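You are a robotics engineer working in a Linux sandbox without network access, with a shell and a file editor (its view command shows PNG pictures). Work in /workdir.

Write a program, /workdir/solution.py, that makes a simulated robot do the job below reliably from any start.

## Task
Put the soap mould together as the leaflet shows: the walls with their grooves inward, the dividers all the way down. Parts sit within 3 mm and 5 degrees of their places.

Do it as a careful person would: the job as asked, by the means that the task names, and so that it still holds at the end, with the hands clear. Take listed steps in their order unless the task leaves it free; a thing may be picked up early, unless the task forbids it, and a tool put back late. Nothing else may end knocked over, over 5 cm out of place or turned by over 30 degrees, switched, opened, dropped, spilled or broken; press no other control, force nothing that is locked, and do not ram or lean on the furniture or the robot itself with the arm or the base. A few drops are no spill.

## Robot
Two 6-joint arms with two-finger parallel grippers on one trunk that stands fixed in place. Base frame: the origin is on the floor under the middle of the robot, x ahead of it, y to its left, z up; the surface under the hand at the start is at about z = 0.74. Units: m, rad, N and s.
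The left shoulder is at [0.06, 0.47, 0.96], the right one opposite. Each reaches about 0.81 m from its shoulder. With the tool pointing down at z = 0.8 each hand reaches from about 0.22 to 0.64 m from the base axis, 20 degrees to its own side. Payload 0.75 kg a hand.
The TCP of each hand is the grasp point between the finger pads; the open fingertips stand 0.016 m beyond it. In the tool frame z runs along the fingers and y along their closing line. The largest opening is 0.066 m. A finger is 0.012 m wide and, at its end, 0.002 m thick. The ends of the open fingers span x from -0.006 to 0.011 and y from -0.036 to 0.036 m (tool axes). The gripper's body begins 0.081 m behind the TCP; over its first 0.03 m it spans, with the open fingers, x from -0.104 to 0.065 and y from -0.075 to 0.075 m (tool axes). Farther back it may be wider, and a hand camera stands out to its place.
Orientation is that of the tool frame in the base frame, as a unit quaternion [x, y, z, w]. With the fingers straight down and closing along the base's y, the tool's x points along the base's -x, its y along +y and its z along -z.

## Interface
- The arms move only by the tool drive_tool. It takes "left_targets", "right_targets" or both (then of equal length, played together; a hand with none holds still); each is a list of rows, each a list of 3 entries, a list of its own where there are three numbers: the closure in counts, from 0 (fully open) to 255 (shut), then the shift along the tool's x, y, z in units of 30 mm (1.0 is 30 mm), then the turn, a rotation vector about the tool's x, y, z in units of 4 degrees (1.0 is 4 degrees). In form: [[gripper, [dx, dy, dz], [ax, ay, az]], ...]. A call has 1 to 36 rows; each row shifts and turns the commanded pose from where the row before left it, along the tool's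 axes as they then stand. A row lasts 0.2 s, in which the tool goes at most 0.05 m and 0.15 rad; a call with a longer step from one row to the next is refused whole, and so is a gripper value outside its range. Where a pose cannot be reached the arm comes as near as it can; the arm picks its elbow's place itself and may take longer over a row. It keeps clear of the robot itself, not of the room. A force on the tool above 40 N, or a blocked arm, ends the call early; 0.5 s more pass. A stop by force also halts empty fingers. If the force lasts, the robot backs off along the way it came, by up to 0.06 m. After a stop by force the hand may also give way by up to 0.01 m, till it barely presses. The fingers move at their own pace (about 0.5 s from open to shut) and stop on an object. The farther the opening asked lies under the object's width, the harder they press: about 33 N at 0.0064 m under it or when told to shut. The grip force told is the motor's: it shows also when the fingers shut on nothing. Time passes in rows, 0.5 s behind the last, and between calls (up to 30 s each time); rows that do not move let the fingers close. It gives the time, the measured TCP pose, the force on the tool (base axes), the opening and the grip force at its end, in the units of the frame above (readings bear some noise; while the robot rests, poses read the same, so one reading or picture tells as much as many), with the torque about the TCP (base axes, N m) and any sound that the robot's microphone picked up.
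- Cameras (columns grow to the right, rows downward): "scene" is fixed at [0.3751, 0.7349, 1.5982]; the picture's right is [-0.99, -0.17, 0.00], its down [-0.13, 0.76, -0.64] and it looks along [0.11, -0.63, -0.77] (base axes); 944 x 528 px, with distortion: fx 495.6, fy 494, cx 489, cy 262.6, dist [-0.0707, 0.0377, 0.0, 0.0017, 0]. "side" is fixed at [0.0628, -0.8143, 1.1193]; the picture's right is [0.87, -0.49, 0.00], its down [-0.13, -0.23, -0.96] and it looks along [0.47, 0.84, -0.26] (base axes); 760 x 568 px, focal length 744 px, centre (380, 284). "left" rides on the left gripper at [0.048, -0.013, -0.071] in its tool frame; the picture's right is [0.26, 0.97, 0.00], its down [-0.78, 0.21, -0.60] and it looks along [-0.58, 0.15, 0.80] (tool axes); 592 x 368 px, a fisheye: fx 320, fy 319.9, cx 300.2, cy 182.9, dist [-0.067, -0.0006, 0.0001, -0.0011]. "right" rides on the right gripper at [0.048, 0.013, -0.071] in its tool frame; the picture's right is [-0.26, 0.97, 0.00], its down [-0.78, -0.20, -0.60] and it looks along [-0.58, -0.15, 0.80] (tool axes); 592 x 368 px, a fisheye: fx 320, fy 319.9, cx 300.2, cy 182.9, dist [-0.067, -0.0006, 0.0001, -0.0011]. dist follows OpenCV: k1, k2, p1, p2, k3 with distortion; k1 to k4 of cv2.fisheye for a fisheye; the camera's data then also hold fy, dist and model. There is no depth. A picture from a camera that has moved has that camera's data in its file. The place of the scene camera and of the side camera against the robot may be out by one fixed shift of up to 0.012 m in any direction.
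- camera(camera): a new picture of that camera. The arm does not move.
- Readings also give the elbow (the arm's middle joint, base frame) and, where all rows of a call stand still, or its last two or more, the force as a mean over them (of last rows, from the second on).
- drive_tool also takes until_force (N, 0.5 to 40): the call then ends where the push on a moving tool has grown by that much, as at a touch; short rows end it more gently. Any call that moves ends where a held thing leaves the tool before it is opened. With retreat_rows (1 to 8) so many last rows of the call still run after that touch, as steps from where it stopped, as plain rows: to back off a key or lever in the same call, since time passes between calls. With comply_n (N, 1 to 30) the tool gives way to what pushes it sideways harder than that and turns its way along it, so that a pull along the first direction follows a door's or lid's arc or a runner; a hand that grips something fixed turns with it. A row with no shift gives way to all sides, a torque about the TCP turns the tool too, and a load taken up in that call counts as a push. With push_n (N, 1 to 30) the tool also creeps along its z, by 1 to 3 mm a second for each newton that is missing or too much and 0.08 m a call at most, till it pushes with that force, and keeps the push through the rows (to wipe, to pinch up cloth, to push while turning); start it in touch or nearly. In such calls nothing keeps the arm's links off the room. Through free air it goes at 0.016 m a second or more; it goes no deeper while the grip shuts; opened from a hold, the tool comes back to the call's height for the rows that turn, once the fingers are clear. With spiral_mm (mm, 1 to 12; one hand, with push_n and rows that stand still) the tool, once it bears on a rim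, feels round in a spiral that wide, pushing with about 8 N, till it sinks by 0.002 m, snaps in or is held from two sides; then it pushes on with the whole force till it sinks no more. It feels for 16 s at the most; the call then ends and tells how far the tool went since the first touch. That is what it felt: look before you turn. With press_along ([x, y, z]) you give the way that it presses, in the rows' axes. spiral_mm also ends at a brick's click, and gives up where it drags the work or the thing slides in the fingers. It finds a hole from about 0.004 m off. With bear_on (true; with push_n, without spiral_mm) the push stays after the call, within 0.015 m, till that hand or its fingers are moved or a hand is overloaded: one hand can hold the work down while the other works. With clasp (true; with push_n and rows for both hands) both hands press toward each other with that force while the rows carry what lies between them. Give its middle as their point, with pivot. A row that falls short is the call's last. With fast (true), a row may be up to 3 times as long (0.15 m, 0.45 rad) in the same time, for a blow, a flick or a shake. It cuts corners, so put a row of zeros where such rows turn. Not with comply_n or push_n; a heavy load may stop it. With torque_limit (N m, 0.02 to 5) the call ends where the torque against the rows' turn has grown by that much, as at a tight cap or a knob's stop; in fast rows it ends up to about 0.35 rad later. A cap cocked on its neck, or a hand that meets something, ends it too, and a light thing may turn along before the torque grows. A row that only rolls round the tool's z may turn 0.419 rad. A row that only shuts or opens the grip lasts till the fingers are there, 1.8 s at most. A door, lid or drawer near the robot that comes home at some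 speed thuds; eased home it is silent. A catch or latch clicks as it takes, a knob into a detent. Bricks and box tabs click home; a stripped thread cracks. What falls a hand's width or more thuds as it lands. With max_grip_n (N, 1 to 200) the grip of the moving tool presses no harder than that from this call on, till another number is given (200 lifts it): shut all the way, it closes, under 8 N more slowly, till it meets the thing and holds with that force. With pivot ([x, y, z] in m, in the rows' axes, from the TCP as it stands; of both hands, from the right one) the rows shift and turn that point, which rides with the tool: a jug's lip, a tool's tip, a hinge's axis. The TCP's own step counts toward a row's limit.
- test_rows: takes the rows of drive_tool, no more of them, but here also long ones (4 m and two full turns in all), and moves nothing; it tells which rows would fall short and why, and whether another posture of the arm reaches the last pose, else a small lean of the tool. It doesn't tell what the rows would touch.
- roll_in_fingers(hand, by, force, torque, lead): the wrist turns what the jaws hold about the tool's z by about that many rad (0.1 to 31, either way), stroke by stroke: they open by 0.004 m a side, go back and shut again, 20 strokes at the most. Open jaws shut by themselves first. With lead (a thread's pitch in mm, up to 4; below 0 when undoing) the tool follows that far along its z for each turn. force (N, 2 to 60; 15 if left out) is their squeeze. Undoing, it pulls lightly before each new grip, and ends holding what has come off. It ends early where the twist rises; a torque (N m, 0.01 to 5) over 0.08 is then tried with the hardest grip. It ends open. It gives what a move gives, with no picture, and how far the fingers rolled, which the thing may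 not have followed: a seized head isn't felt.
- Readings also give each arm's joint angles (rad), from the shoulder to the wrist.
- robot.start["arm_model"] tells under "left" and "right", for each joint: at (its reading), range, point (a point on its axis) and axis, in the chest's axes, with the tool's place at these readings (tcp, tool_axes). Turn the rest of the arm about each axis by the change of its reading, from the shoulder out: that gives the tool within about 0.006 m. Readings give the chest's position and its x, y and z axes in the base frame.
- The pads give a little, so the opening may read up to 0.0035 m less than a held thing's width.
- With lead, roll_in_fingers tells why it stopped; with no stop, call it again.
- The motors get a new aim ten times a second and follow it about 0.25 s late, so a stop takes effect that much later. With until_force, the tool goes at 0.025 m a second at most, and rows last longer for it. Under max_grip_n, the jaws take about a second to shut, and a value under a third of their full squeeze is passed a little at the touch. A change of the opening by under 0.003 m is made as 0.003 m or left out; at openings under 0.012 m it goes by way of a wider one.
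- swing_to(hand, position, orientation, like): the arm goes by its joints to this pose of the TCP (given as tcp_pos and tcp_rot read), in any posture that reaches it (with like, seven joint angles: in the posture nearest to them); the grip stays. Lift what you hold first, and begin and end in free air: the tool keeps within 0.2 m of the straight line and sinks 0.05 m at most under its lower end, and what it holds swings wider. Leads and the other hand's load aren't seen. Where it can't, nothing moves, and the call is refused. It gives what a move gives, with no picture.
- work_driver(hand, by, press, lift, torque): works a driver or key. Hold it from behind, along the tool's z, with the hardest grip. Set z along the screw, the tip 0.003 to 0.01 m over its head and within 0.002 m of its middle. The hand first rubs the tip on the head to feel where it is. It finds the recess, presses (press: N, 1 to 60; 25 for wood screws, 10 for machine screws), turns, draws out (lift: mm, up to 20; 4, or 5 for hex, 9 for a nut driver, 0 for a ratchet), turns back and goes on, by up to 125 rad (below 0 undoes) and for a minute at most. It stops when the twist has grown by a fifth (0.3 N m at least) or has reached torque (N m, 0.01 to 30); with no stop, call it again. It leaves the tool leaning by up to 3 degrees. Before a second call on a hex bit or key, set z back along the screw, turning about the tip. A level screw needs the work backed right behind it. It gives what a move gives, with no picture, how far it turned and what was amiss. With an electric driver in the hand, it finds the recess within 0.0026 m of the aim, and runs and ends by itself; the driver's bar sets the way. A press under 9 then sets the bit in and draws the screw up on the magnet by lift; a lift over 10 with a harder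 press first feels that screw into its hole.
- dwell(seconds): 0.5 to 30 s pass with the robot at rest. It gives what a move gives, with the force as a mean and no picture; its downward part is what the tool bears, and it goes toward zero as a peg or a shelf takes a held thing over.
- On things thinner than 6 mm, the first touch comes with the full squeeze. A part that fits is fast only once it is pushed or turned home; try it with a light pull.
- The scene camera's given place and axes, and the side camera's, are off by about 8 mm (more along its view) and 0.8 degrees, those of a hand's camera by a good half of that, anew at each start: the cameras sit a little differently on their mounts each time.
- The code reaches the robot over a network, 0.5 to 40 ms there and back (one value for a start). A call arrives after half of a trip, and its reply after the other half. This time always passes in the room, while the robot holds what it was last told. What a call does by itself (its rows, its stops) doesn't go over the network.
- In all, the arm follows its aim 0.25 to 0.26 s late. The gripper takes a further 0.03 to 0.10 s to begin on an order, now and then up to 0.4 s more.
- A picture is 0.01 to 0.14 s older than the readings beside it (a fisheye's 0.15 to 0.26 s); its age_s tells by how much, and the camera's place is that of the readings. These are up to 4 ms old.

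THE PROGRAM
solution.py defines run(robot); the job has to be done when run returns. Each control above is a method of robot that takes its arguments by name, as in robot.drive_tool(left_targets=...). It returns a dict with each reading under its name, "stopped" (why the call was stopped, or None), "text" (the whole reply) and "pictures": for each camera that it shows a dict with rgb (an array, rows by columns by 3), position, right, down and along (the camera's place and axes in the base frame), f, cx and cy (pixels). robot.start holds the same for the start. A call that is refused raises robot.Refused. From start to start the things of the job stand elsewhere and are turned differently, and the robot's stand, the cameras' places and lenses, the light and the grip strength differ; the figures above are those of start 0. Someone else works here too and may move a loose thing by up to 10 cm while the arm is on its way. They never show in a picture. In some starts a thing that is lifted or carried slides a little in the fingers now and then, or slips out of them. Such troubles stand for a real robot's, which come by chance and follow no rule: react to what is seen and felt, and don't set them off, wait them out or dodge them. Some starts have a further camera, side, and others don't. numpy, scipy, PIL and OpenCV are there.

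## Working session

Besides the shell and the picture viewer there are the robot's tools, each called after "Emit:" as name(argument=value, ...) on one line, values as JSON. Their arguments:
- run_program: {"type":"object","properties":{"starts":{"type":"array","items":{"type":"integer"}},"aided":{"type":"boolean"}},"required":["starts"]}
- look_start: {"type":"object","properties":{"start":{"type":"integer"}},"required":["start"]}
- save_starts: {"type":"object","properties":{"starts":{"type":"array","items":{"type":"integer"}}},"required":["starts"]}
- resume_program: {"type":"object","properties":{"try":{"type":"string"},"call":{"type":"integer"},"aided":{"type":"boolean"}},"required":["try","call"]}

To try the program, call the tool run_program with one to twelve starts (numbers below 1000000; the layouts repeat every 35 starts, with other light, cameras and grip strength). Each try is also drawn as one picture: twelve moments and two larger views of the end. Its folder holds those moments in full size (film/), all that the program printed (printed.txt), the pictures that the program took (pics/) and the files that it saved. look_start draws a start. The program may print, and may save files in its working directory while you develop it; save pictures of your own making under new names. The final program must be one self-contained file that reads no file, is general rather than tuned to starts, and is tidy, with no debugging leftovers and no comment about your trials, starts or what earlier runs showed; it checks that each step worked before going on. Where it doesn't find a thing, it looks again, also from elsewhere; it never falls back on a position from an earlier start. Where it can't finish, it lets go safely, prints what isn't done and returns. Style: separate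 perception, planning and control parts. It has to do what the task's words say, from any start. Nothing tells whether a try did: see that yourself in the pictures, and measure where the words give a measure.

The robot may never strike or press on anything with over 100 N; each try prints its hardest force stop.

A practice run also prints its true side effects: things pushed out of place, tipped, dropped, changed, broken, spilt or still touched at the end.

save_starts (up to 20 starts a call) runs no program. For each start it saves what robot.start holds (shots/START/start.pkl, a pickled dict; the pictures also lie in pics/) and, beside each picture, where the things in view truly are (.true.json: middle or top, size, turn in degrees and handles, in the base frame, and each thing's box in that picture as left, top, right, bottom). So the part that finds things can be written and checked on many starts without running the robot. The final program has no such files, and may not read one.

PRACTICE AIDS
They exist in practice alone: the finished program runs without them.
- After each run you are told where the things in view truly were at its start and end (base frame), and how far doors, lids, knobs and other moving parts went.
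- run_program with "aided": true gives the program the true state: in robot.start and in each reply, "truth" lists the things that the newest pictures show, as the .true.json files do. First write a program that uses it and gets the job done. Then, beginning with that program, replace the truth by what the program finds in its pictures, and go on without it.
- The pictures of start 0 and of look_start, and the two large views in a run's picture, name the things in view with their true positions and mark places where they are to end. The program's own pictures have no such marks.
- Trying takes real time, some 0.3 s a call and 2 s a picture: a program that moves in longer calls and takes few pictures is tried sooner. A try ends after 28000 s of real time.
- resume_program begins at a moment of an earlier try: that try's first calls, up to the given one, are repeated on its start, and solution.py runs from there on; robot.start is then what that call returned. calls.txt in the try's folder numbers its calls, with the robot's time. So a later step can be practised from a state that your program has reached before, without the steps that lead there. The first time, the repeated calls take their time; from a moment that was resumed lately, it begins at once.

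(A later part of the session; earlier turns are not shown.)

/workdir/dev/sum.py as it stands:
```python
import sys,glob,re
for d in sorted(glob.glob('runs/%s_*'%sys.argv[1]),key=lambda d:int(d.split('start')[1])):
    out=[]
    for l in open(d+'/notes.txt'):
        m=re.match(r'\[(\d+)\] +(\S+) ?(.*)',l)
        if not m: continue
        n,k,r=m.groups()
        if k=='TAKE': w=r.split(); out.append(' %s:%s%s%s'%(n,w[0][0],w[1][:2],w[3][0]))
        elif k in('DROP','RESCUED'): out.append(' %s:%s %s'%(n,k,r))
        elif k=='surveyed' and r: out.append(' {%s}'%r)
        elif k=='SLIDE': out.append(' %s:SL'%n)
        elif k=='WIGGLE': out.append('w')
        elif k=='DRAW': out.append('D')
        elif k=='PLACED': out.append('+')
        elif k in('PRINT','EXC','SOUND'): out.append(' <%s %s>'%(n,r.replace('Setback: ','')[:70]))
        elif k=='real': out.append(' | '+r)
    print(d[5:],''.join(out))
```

Emit:
run_program(starts=[22,27], aided=true)

```text
start 22: the program ran to its end; ended at 361 s after 236 calls; force stops 0; side effects: none; picture: runs/019_start22/film.png
truly, at the start (base frame, m): soap mould base middle [0.477, -0.062, 0.765], turned 172.0 degrees; long side wall middle [0.491, 0.171, 0.762], turned 161.0 degrees; short end wall middle [0.414, 0.383, 0.762], turned 155.0 degrees; long side wall middle [0.615, 0.278, 0.762], turned 2.0 degrees; short end wall middle [0.733, 0.352, 0.762], turned 169.0 degrees; long divider middle [0.508, -0.28, 0.768], turned 25.0 degrees; short divider middle [0.528, -0.321, 0.777], turned 25.0 degrees; short divider middle [0.548, -0.363, 0.777], turned 25.0 degrees; short divider middle [0.567, -0.405, 0.777], turned 25.0 degrees; divider rack middle [0.538, -0.342, 0.754], turned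 -65.0 degrees
truly, at the end (base frame, m): soap mould base middle [0.477, -0.062, 0.765], turned 172.0 degrees; long side wall middle [0.491, 0.171, 0.762], turned 161.0 degrees; short end wall middle [0.43, 0.385, 0.762], turned 152.0 degrees; long side wall middle [0.615, 0.278, 0.762], turned 2.0 degrees; short end wall middle [0.733, 0.352, 0.762], turned 169.0 degrees; long divider middle [0.508, -0.279, 0.768], turned 25.0 degrees; short divider middle [0.527, -0.32, 0.777], turned 25.0 degrees; short divider middle [0.532, -0.337, 0.792], turned 25.0 degrees; short divider middle [0.567, -0.404, 0.777], turned 25.0 degrees; divider rack middle [0.537, -0.342, 0.754], turned -65.0 degrees
Setback: not found: short divider
Setback: not found: short divider
Setback: not found: short divider
Setback: not found: short divider
Not in place: side wall, side wall, end wall, end wall, long divider, short divider, short divider, short divider

start 27: the program ran to its end; ended at 446 s after 257 calls; force stops 0; side effects: none; picture: runs/019_start27/film.png
truly, at the start (base frame, m): soap mould base middle [0.491, -0.024, 0.765], turned -8.0 degrees; long side wall middle [0.474, 0.272, 0.762], turned 179.0 degrees; short end wall middle [0.658, 0.447, 0.762], turned 169.0 degrees; long side wall middle [0.572, 0.319, 0.762], turned -2.0 degrees; short end wall middle [0.473, 0.535, 0.762], turned -30.0 degrees; long divider middle [0.448, -0.232, 0.768], turned 24.0 degrees; short divider middle [0.467, -0.273, 0.777], turned 24.0 degrees; short divider middle [0.486, -0.315, 0.777], turned 24.0 degrees; short divider middle [0.505, -0.357, 0.777], turned 24.0 degrees; divider rack middle [0.476, -0.294, 0.754], turned -66.0 degrees
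truly, at the end (base frame, m): soap mould base middle [0.491, -0.024, 0.765], turned -8.0 degrees; long side wall middle [0.474, 0.272, 0.762], turned 179.0 degrees; short end wall middle [0.349, 0.368, 0.747], turned -2.0 degrees; long side wall middle [0.572, 0.319, 0.762], turned -2.0 degrees; short end wall middle [0.473, 0.535, 0.762], turned -30.0 degrees; long divider middle [0.442, -0.2, 0.759], turned 21.0 degrees; short divider middle [0.467, -0.273, 0.777], turned 24.0 degrees; short divider middle [0.486, -0.315, 0.777], turned 24.0 degrees; short divider middle [0.505, -0.357, 0.777], turned 24.0 degrees; divider rack middle [0.476, -0.294, 0.754], turned -66.0 degrees
Setback: not found: long divider
Setback: not found: long divider
Setback: not found: long divider
Setback: the right hand finds no clear way
Not in place: side wall, side wall, end wall, end wall, long divider, short divider, short divider, short divider
```

```bash
cd /workdir; python3 dev/sum.py 019; n=$(grep -m1 "not found" runs/019_start22/notes.txt | tr -d '[' | cut -d']' -f1); python3 dev/d3.py 22 $n | tail -22
```

```text
019_start22  35:lenE 47:DROP end wall 84:rshE 96:DROP short divider {LOOSE short divider [ 535. -345.  842.] [ 25.   0. -21.]} <133 not found: short divider> {LOOSE short divider [ 535. -345.  842.] [ 25.   0. -21.]} <167 not found: short divider> {LOOSE short divider [ 535. -345.  842.] [ 25.   0. -21.]} <201 not found: short divider> {LOOSE short divider [ 535. -345.  842.] [ 25.   0. -21.]} <235 not found: short divider> <236 Not in place: side wall, side wall, end wall, end wall, long divider, > | 312 s, cpu 64 s
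019_start27  35:rloE 47:DROP long divider {LOOSE long divider [703.  -2. 771.] [-81.   1.  28.]} 84:lenE 97:DROP end wall {LOOSE end wall [661. 461. 747.] [173.   0.  89.] LOOSE long divider [703.  -2. 771.] [-81.   1.  28.]} <134 not found: long divider> {LOOSE end wall [660. 461. 748.] [173.   0.  90.] LOOSE long divider [703.  -2. 771.] [-81.   1.  28.]} <168 not found: long divider> {LOOSE end wall [661. 460. 748.] [173.   0.  89.] LOOSE long divider [703.  -2. 771.] [-81.   1.  28.]} <202 not found: long divider> {LOOSE end wall [660. 460. 748.] [173.   0.  90.] LOOSE long divider [706. -18. 771.] [100.  -2. -26.]} 236:lenE 247:renA <248 the right hand finds no clear way> <257 Not in place: side wall, side wall, end wall, end wall, long divider, > | 387 s, cpu 81 s
   rack  [ 538. -342.  739.] [-64.  -0.   0.] -> [ 538. -342.  739.] [-65.  -0.   0.] merit 1903 share 0.79 shown 3/3
   side wall  [490. 171. 740.] [161.   0.   0.] -> [490. 171. 740.] [161.   0.  -0.] merit 1209 share 0.88 
   side wall  [615. 278. 740.] [2. 0. 0.] -> [615. 279. 739.] [ 2. -0.  0.] merit 1045 share 0.80 
   end wall  [429. 386. 740.] [153.   0.   0.] -> [429. 387. 740.] [153.   0.   0.] merit 471 share 0.91 
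   end wall  [733. 354. 740.] [169.   0.   0.] -> [733. 354. 739.] [169.  -0.  -0.] merit 393 share 0.86 
   short divider L [ 539. -355.  812.] [ 25.   0. -21.] -> [ 537. -355.  808.] [ 24.   3. -27.] merit -136 share 0.23 
   short divider L [ 548. -363.  745.] [25. -0. -0.] -> [ 540. -350.  745.] [25. -0. 10.] merit -54 share 0.29 
   short divider L [690. -57. 766.] [-88.  11.  30.] -> [682. -62. 766.] [-93.   0.  31.] merit 97 share 0.44 
   short divider L [669. -65. 804.] [ -88.   11. -150.] -> [661. -57. 803.] [ -92.    1. -148.] merit 37 share 0.39 
   short divider L [666. -29. 808.] [-101.  -10. -146.] -> [670. -34. 792.] [ -94.   -0. -146.] merit 47 share 0.40 
   short divider L [689. -41. 772.] [-101.  -10.   34.] -> [687. -34. 763.] [-98.  -5.  31.] merit 34 share 0.39 
   short divider L [ 891. -495.  939.] [-26. -90. -77.] -> [ 891. -499.  924.] [  4. -86. -98.] merit -84 share 0.14 
   short divider L [ 901. -452.  939.] [-26. -90. 103.] -> [ 894. -443.  933.] [  7. -78.  72.] merit -106 share 0.10 
   short divider L [ 892. -467.  929.] [-36.  82. -87.] -> [ 890. -467.  909.] [ 13.  83. -18.] merit -137 share 0.03 
   short divider L [ 920. -433.  929.] [-36.  82.  93.] -> [ 925. -441.  916.] [  6.  83. 153.] merit -135 share 0.03 
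   short divider L [ 903. -471.  918.] [-101.  -40.  179.] -> [ 897. -477.  896.] [ -96.  -31. -174.] merit -128 share 0.12 
   short divider L [ 896. -499.  884.] [-101.  -40.   -1.] -> [ 885. -490.  878.] [-116.  -46.   23.] merit -142 share 0.08 
   short divider L [ 900. -467.  890.] [ 78. -32.   4.] -> [ 887. -459.  892.] [ 77. -37.   9.] merit -139 share 0.05 
   short divider L [ 898. -491.  927.] [  78.  -32. -176.] -> [ 888. -496.  918.] [ 79. -37. 178.] merit -166 share 0.04 
lost ['short divider'] 10 s
LOOSE short divider [ 534. -345.  841.] [ 25.   0. -21.]
shares [0.96, 0.74, 0.86, 0.79, 0.92, 0.86, 0.88, 0.49, 0.06, 0.87]
```

View /workdir/v/m.png

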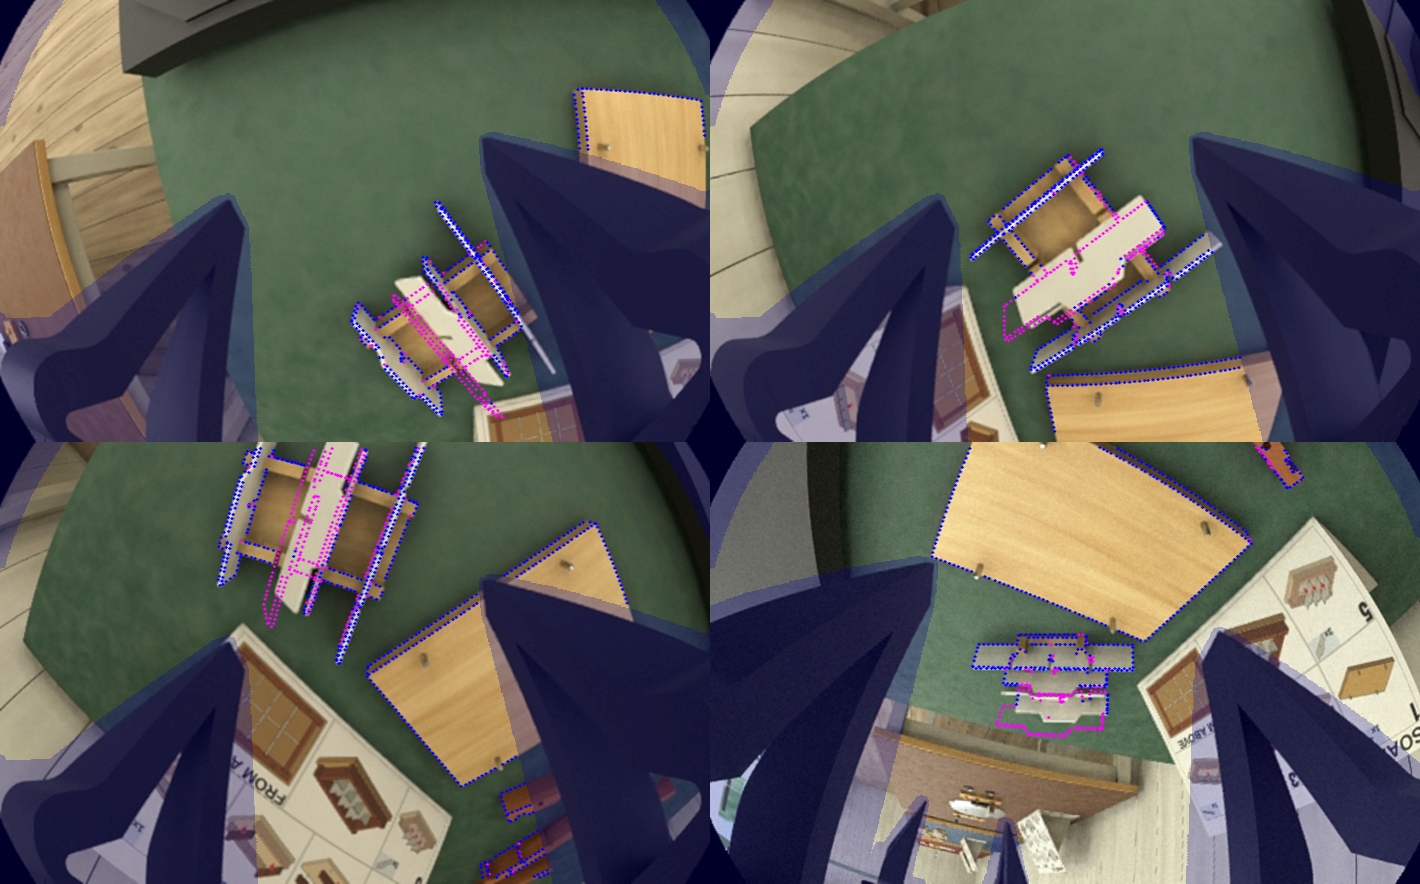

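```bash
cd /workdir; ls; wc -l src/*; ls dev; ls -d */ | head -50; df -h . | tail -1
```

```text
bak
dev
pics
runs
shots
solution.py
src
start0
v
    10 src/00_head.py
    98 src/10_geometry.py
   158 src/20_parts.py
   109 src/22_arm.py
    22 src/24_mould.py
   112 src/30_pictures.py
   325 src/32_fitting.py
    86 src/33_calibration.py
   145 src/34_finding.py
   237 src/35_scene.py
   141 src/36_eyes.py
    96 src/40_clear.py
   138 src/42_transfers.py
   136 src/43_planner.py
   159 src/44_station.py
    59 src/46_sights.py
   171 src/50_hands.py
   199 src/52_steps.py
   106 src/54_insert.py
    98 src/60_job.py
  2605 total
a1.py
a8.py
aims.py
build.sh
c1.py
col.py
d1.py
d2.py
d3.py
desc.py
dims.py
drops.py
e1.py
e2.py
e3.py
f1.py
g1.py
g2.py
g3.py
hook.py
kin0.py
lens0.py
mont.py
moves.py
n.sh
off.py
p1.py
p2.py
pl.py
pl2.py
plot.py
pre.py
q1.py
q2.py
q3.py
rec.py
replay.py
s1.py
s2.py
s3.py
s4.py
s5.py
s6.py
s7.py
shapes_param.py
slides.py
sub.py
sum.py
t1.py
tr.py
v.py
x1.py
x2.py
x3.py
x4.py
x5.py
x6.py
x7.py
x8.py
xbase.py
xmove.py
z.py
bak/
dev/
pics/
runs/
shots/
src/
start0/
v/
/dev/vda        252G  2.4G   79G   3% /
```

```bash
cd /workdir; cat src/00_head.py src/10_geometry.py src/20_parts.py src/22_arm.py src/24_mould.py
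```

```text
import copy
import itertools
import math

import cv2
import numpy as np
from scipy import ndimage, optimize
from scipy.spatial import cKDTree
from scipy.spatial.transform import Rotation

# ============================================================================
# Geometry: poses are 4 x 4 matrices, lengths in metres, angles in radians
# ============================================================================

MM = 1e-3
DEG = math.pi / 180
UP = np.array([0.0, 0.0, 1.0])


def rotation(vector):
    return cv2.Rodrigues(np.asarray(vector, float))[0]


def rotation_vector(matrix):
    return Rotation.from_matrix(matrix).as_rotvec()


def pose(position=(0, 0, 0), turn=(0, 0, 0)):
    out = np.eye(4)
    out[:3, :3] = rotation(turn)
    out[:3, 3] = position
    return out


def about_y(angle):
    c, s, zero = np.cos(angle), np.sin(angle), np.zeros_like(angle)
    return np.moveaxis(np.array([[c, zero, s], [zero, zero + 1, zero], [-s, zero, c]]), (0, 1), (-2, -1))


def about_z(angle):
    c, s, zero = np.cos(angle), np.sin(angle), np.zeros_like(angle)
    return np.moveaxis(np.array([[c, -s, zero], [s, c, zero], [zero, zero, zero + 1]]), (0, 1), (-2, -1))


def flat_pose(x, y, z, yaw):
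    """An upright pose, or a stack of them."""
    x, y, z, yaw = np.broadcast_arrays(x, y, z, np.asarray(yaw, float))
    out = np.zeros(yaw.shape + (4, 4))
    out[..., :3, :3], out[..., 3] = about_z(yaw), np.stack([x, y, z, np.ones_like(yaw)], -1)
    return out


def inverse(a):
    out = np.eye(4)
    out[:3, :3] = a[:3, :3].T
    out[:3, 3] = -a[:3, :3].T @ a[:3, 3]
    return out


def carry(a, points):
    """Points of a's frame, in the frame that a is given in. A stack of poses gives a stack of results."""
    return np.asarray(points) @ np.swapaxes(a[..., :3, :3], -1, -2) + (a[:3, 3] if a.ndim == 2 else a[..., None, :3, 3])


def shifted(a, shift):
    out = a.copy()
    out[..., :3, 3] += shift
    return out


def nudged(a, step):
    """The pose shifted by step[:3] and turned about its own origin by step[3:]."""
    out = shifted(a, step[:3])
    out[..., :3, :3] = rotation(step[3:]) @ a[..., :3, :3]
    return out


def difference(a, b):
    """The step that nudges b onto a."""
    return np.r_[a[:3, 3] - b[:3, 3], rotation_vector(a[:3, :3] @ b[:3, :3].T)]


def yaw_of(a):
    return np.arctan2(a[..., 1, 0], a[..., 0, 0])


def wrap(angle, period=2 * math.pi):
    return (angle + period / 2) % period - period / 2


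def unit(v):
    return v / np.maximum(np.linalg.norm(v, axis=-1, keepdims=True), 1e-12)


def skew(v):
    return np.array([[0, -v[2], v[1]], [v[2], 0, -v[0]], [-v[1], v[0], 0]])


def halfway(a, b, share):
    """The pose that lies this share of the way from a to b."""
    return nudged(a, share * difference(b, a))


def lattice(low, high, spacing):
    """Points that cover the faces of a box."""
    axes = [np.linspace(a, b, max(2, math.ceil((b - a) / spacing) + 1)) for a, b in zip(low, high)]
    points = np.stack(np.meshgrid(*axes), -1).reshape(-1, 3)
    return points[((points == low) | (points == high)).any(1)]
# ============================================================================
# Models: the parts. A part's frame has its origin in the middle of its foot,
# x along its length and z up; a wall's grooves open toward its -y.
# ============================================================================

TABLE, WALL, BOARD, PLASTIC, DARK = range(5)        # classes of colour
TABLE_Z = 0.74
PLATFORM_X, PLATFORM_Z = 0.178, 0.82    # front and top of the plate that carries the arms
BASE_TOP = 28 * MM
PIN_X, PIN_Y, PIN_TOP, PIN_WIDTH = 92 * MM, 92 * MM, 50 * MM, 8 * MM
SIDE_Y, END_X, CELL = 89 * MM, 125.5 * MM, 60 * MM     # where walls and dividers stand on the base
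BREADTH = 44.5 * MM     # of all parts, from foot to top, tabs aside
RACK_X, RACK_FLOOR = np.array([-69, -23, 23, 69]) * MM, 6 * MM


class Shape:
    """A solid, given in millimetres: boxes that block the view, and points along its edges."""

    SPACING = 2.0

    def __init__(self, name, colour, rounding=0.0):
        self.name, self.colour, self.rounding = name, colour, rounding * MM
        self.boxes, self.samples, self.labels = [], [], []

    def box(self, low, high):
        self.boxes.append((low, high))

    def line(self, a, b, face_a, face_b):
        """An edge between two faces, which are given by their normals."""
        a, b = np.array(a, float), np.array(b, float)
        length = np.linalg.norm(b - a)
        count, number = max(1, round(length / self.SPACING)), len(self.labels)
        for share in (np.arange(count) + 0.5) / count:
            self.samples.append((a + share * (b - a), (b - a) / length, face_a, face_b))
            self.labels.append((number, count, length / count, 0))

    def hole(self, centre, radius, count=12):
        """The rim of a hole in a top face."""
        for angle in np.arange(count) * 2 * math.pi / count:
            out = np.array([math.cos(angle), math.sin(angle), 0])
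            self.samples.append((centre + radius * out, np.cross(UP, out), UP, -out))
            self.labels.append((len(self.labels), count, 2 * math.pi * radius / count, 1))

    def prism(self, outline, low, high, axes=(0, 1, 2)):
        """The edges of an anticlockwise outline that is drawn out along the last of the axes."""
        def point(u, v, w):
            out = np.zeros(3)
            out[list(axes)] = u, v, w
            return out

        outline = np.array(outline, float)
        outward = [point(v, -u, 0) for u, v in unit(np.roll(outline, -1, 0) - outline)]
        for i in range(len(outline)):
            a, b = outline[i - 1], outline[i]
            self.line(point(*a, low), point(*b, low), point(0, 0, -1), outward[i - 1])
            self.line(point(*a, high), point(*b, high), point(0, 0, 1), outward[i - 1])
            self.line(point(*b, low), point(*b, high), outward[i - 1], outward[i])

    def insets(self, sight):
        """From each point of the sharp edges to where the rounded ones show, when they are seen from these directions."""
        corner = self.normal_a + self.normal_b
        grazed = unit(np.cross(self.tangents, sight))
        grazed *= np.sign((grazed * corner).sum(1, keepdims=True))
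        crease = np.minimum((sight * self.normal_a).sum(1), (sight * self.normal_b).sum(1)) > 0.1
        return self.rounding * (np.where(crease[:, None], unit(corner * [1, 1, 0.45]), grazed) - corner)

    def finished(self):
        self.boxes = np.array(self.boxes, float) * MM
        self.bounds = np.array([self.boxes[:, 0].min(0), self.boxes[:, 1].max(0)])
        self.length, self.thickness, self.height = self.bounds[1] - self.bounds[0]
        points, self.tangents, self.normal_a, self.normal_b = np.array(self.samples, float).reshape(-1, 4, 3).swapaxes(0, 1)
        edge, self.edge_size, lengths, self.rim = np.array(self.labels).reshape(-1, 4).T
        self.points, self.lengths, self.edge = points * MM, lengths * MM, edge.astype(int)
        return self


def wall_shape(name, length, thickness, grooves, holes=()):
    shape, a, b, height = Shape(name, WALL), length / 2, thickness / 2, 45
    outline, start = [(-a, -b)], -a
    for x, width, depth in grooves:
        left, right = x - width / 2, x + width / 2
        outline += [(left, -b), (left, depth - b), (right, depth - b), (right, -b)]
        shape.box((start, -b, 0), (left, b, height))
        start = right
    shape.box((start, -b, 0), (a, b, height))
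    shape.box((-a, depth - b, 0), (a, b, height))
    shape.notches = np.array([(x, depth / 2 - b, height) for x, width, _ in grooves if width < 10]) * MM
    shape.prism(outline + [(a, -b), (a, b), (-a, b)], 0, height)
    for x in holes:
        shape.hole(np.array([x, (PIN_Y - SIDE_Y) / MM, height]), 4.45)
    return shape.finished()


def base_shape():
    shape, a, b, feet, top = Shape("base", BOARD, rounding=1.5), 155, 108, 4, BASE_TOP / MM
    shape.prism([(-a, -b), (a, -b), (a, b), (-a, b)], feet, top)
    shape.box((-a, -b, feet), (a, b, top))
    for x, y in itertools.product((-PIN_X / MM, PIN_X / MM), (-PIN_Y / MM, PIN_Y / MM)):
        shape.box((x - 4, y - 4, top), (x + 4, y + 4, PIN_TOP / MM))
    return shape.finished()


def long_divider_shape():
    shape, a, height, slot, depth = Shape("long divider", PLASTIC), 122.1, 44.2, 2.9, 23.2
    outline, start = [(-a, 0), (a, 0), (a, height)], a
    for x in (CELL / MM, 0, -CELL / MM):
        outline += [(x + slot, height), (x + slot, height - depth), (x - slot, height - depth), (x - slot, height)]
        shape.box((x + slot, -2, 0), (start, 2, height))
        start = x - slot
    shape.box((-a, -2, 0), (start, 2, height))
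    shape.box((-a, -2, 0), (a, 2, height - depth))
    shape.prism(outline + [(-a, height)], -2, 2, (0, 2, 1))
    return shape.finished()


def short_divider_shape():
    shape, a, height, slot, depth = Shape("short divider", PLASTIC), 82.5, 44.5, 2.95, 23.3
    tab_foot, tab_top, top = 38.4, 28.5, 61.5
    half = [(slot, depth), (slot, 0), (a, 0), (a, height), (tab_foot, height), (tab_top, top)]
    shape.prism(half + [(-x, z) for x, z in half[::-1]], -2, 2, (0, 2, 1))
    shape.box((-a, -2, 0), (-slot, 2, height))
    shape.box((slot, -2, 0), (a, 2, height))
    for x, z in ((tab_top, top), ((tab_top + tab_foot) / 2, (top + height) / 2)):
        shape.box((-x, -2, depth), (x, 2, z))
    return shape.finished()


def rack_shape():
    shape, a, b, rail, floor, top = Shape("rack", BOARD), 87, 52, 13.6, RACK_FLOOR / MM, 28
    shape.box((-a, -b, 0), (a, b, floor))
    cuts = [-a] + [x / MM + k * 2.8 for x in RACK_X for k in (-1, 1)] + [a]
    for k in (-1, 1):
        near, far = sorted((k * b, k * (b - rail)))
        for start, end in zip(cuts[::2], cuts[1::2]):
            shape.box((start, near, 0), (end, far, top))
            shape.line((start, near, top), (end, near, top), UP, (0, -1, 0))
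            shape.line((start, far, top), (end, far, top), UP, (0, 1, 0))
        shape.line((-a, k * b, 0), (a, k * b, 0), -UP, (0, k, 0))
        shape.line((k * a, -b, 0), (k * a, b, 0), -UP, (k, 0, 0))
        shape.line((k * a, rail - b, floor), (k * a, b - rail, floor), UP, (k, 0, 0))
        for j in (-1, 1):
            shape.line((j * a, near, top), (j * a, far, top), UP, (j, 0, 0))
            shape.line((j * a, k * b, 0), (j * a, k * b, top), (j, 0, 0), (0, k, 0))
    return shape.finished()


def platform_shape():
    """The plate that carries the arms, a little enlarged."""
    shape = Shape("platform", DARK)
    shape.box((-600, -900, TABLE_Z / MM), (PLATFORM_X / MM + 10, 900, PLATFORM_Z / MM + 4))
    return shape.finished()


BASE, RACK, PLATFORM = base_shape(), rack_shape(), platform_shape()
LONG_DIVIDER, SHORT_DIVIDER = long_divider_shape(), short_divider_shape()
END_WALL = wall_shape("end wall", 165, 15, [(0, 5.8, 5)])
SIDE_WALL = wall_shape("side wall", 292, 22, holes=(-PIN_X / MM, PIN_X / MM), grooves=[
    (x / MM, 16.8 if abs(x) == END_X else 5.8, 6) for x in (-END_X, -CELL, 0, CELL, END_X)])
# ============================================================================
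# Models: the arms
# ============================================================================

def tool_reading(readings, name):
    return pose(readings[name + "_tcp_pos"], Rotation.from_quat(readings[name + "_tcp_rot"]).as_rotvec())


class Arm:
    """Kinematics of one arm: waist, shoulder, elbow, forearm roll, wrist pitch and tool roll.

    All methods take stacks of postures or poses as well as single ones."""

    JOINTS = [0, 1, 3, 4, 5, 6]         # their places among the readings

    def __init__(self, name, start):
        model = start["arm_model"][name]
        at, points = np.array(model["at"]), np.array(model["point"])
        self.name = name
        self.side = 1 if name == "left" else -1
        sense = np.sign(model["axis"][0][2])
        self.sense = np.array([sense, 1, 1, sense, 1, sense])
        self.low, self.high = np.array(model["range"])[self.JOINTS].T
        self.shoulder = points[1] + start["chest position"]
        self.upper = (points[3] - points[1]) @ about_z(sense * at[0]) @ about_y(at[1])
        self.forearm = np.linalg.norm(points[5] - points[3])
        self.hand = np.linalg.norm(model["tcp"] - points[5])

    def posture(self, readings):
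        """The joints' angles, from the tool's pose where that can be done: it is read more finely than they are."""
        coarse = np.array(readings[self.name + "_joint angles"])[self.JOINTS] * self.sense
        fine = self.solve(tool_reading(readings, self.name))
        return fine if np.abs(fine - coarse).max() < 0.03 else coarse

    def links(self, posture):
        """The elbow, the wrist and the tool's pose."""
        q = np.moveaxis(np.asarray(posture, float), -1, 0)
        upper = about_z(q[0]) @ about_y(q[1])
        fore = upper @ about_y(q[2])
        elbow = self.shoulder + upper @ self.upper
        wrist = elbow + self.forearm * fore[..., 2]
        tool = np.zeros(q.shape[1:] + (4, 4))
        tool[..., :3, :3] = fore @ about_z(q[3]) @ about_y(q[4]) @ about_z(q[5])
        tool[..., :3, 3] = wrist + self.hand * tool[..., :3, 2]
        tool[..., 3, 3] = 1
        return elbow, wrist, tool

    def tool(self, posture):
        return self.links(posture)[2]

    def solve(self, tool):
        """The elbow-up posture for a pose of the tool; not a number where it is out of reach."""
        x, y, z = np.moveaxis(tool[..., :3, 3] - self.hand * tool[..., :3, 2] - self.shoulder, -1, 0)
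        out, upper, kink = np.hypot(x, y), np.linalg.norm(self.upper), math.atan2(self.upper[0], self.upper[2])
        cosine = (out ** 2 + z ** 2 - upper ** 2 - self.forearm ** 2) / (2 * upper * self.forearm)
        bend = np.arccos(np.where(np.abs(cosine) < 1, cosine, np.nan))
        waist, elbow = np.arctan2(y, x), bend + kink
        shoulder = np.arctan2(out, z) - kink - np.arctan2(self.forearm * np.sin(bend), upper + self.forearm * cosine)
        rest = np.swapaxes(about_z(waist) @ about_y(shoulder + elbow), -1, -2) @ tool[..., :3, :3]
        return np.stack([waist, shoulder, elbow, np.arctan2(rest[..., 1, 2], rest[..., 0, 2]),
                         np.arccos(np.clip(rest[..., 2, 2], -1, 1)), np.arctan2(rest[..., 2, 1], -rest[..., 2, 0])], -1)

    def ease(self, posture):
        """How far a posture is from the joints' stops and from stretched joints, in radians; -1 out of reach."""
        low = np.maximum(self.low, [-9, -9, 0.45, -1.9, 0.1, -9])
        high = np.minimum(self.high, [9, 9, 9, 1.9, 9, 9])
        return np.nan_to_num(np.minimum(posture - low, high - posture).min(-1), nan=-1.0)


FULL_OPENING = 66 * MM
PAD = np.array([2.2, 0, 13]) * MM       # where the fingertips grip, in the tool's frame
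BLADE = np.array([                      # the two convex pieces of a finger; y counts outward from the tip's inner face
    (7.2, 0, 16), (-2.8, 0, 16), (7.2, 3.2, 16), (-2.8, 3.2, 16),
    (23, 5, -42), (22, 25, -42), (-40, 5, -50), (-40, 25, -50)]) * MM
KNUCKLE = np.array([(x, y, z) for x, z in ((19, -37), (27, -42), (29, -53), (18, -62), (-40, -50), (-40, -62))
                    for y in (5, 30)]) * MM
GRIPPER_BOXES = np.array([              # rail, camera, mount and wrist, in the tool's frame
    [(-45, -75, -112), (25, 75, -72)], [(25, -30, -102), (66, 30, -78)],
    [(-106, -30, -150), (-40, 30, -95)], [(-38, -38, -225), (38, 38, -112)]]) * MM


def between(points, count):
    """Points on the lines between any two of these."""
    first, second = np.triu_indices(len(points), 1)
    shares = np.linspace(0, 1, count)[:, None, None]
    return (points[first] * shares + points[second] * (1 - shares)).reshape(-1, 3)


def fingers(points, opening):
    """The points of both fingers in the tool's frame."""
    return [(points + [0, opening / 2, 0]) * [1, side, 1] for side in (-1, 1)]


def pointing_down(position, yaw=0.0, tilt=0.0):
    """A pose of the tool with its pads at this position; the fingers lean by 'tilt' toward the direction 'yaw'."""
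    return pose(position, (0, 0, yaw)) @ pose(turn=(0, math.pi - tilt, 0)) @ pose(-PAD)


def link_points(start, end, radius):
    """Points on a tube round a link."""
    along = unit(end - start)
    across = unit(np.cross(along, UP + [0.01, 0, 0]))
    ring = [math.cos(a) * across + math.sin(a) * np.cross(along, across) for a in np.arange(8) * math.pi / 4]
    return (np.linspace(start, end, 10)[:, None] + radius * np.array(ring)).reshape(-1, 3)


FINGER_POINTS = np.r_[np.linspace(np.linspace(BLADE[[0, 2]], BLADE[[4, 5]], 9),
                                  np.linspace(BLADE[[1, 3]], BLADE[[6, 7]], 9), 4).reshape(-1, 3), KNUCKLE]
GRIPPER_POINTS = [lattice(low, high, 30 * MM) for low, high in GRIPPER_BOXES]
# ============================================================================
# Models: the finished mould, in the leaflet's order
# ============================================================================

class Place:
    """Where a part belongs on the base. 'entry' is how far above its seat it starts to engage."""

    def __init__(self, shape, x, y, yaw, entry):
        self.shape, self.entry = shape, entry
        turns = (0,) if shape.colour == WALL else (0, math.pi)
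        self.seats = np.array([flat_pose(x, y, BASE_TOP, yaw + turn) for turn in turns])


STEPS = [
    [Place(SIDE_WALL, 0, SIDE_Y, 0, PIN_TOP - BASE_TOP), Place(SIDE_WALL, 0, -SIDE_Y, math.pi, PIN_TOP - BASE_TOP)],
    [Place(END_WALL, k * END_X, 0, -k * math.pi / 2, SIDE_WALL.height) for k in (1, -1)],
    [Place(LONG_DIVIDER, 0, 0, 0, END_WALL.height)],
    [Place(SHORT_DIVIDER, k * CELL, 0, math.pi / 2, SIDE_WALL.height) for k in (1, 0, -1)]]
PLACES = [place for step in STEPS for place in step]
PINS = np.array([(i * PIN_X, j * PIN_Y, PIN_TOP) for i in (-1, 1) for j in (-1, 1)])
RACK_SEATS = [(SHORT_DIVIDER if k else LONG_DIVIDER, flat_pose(x, 0, RACK_FLOOR, math.pi / 2))
              for k, x in enumerate(RACK_X)]
```

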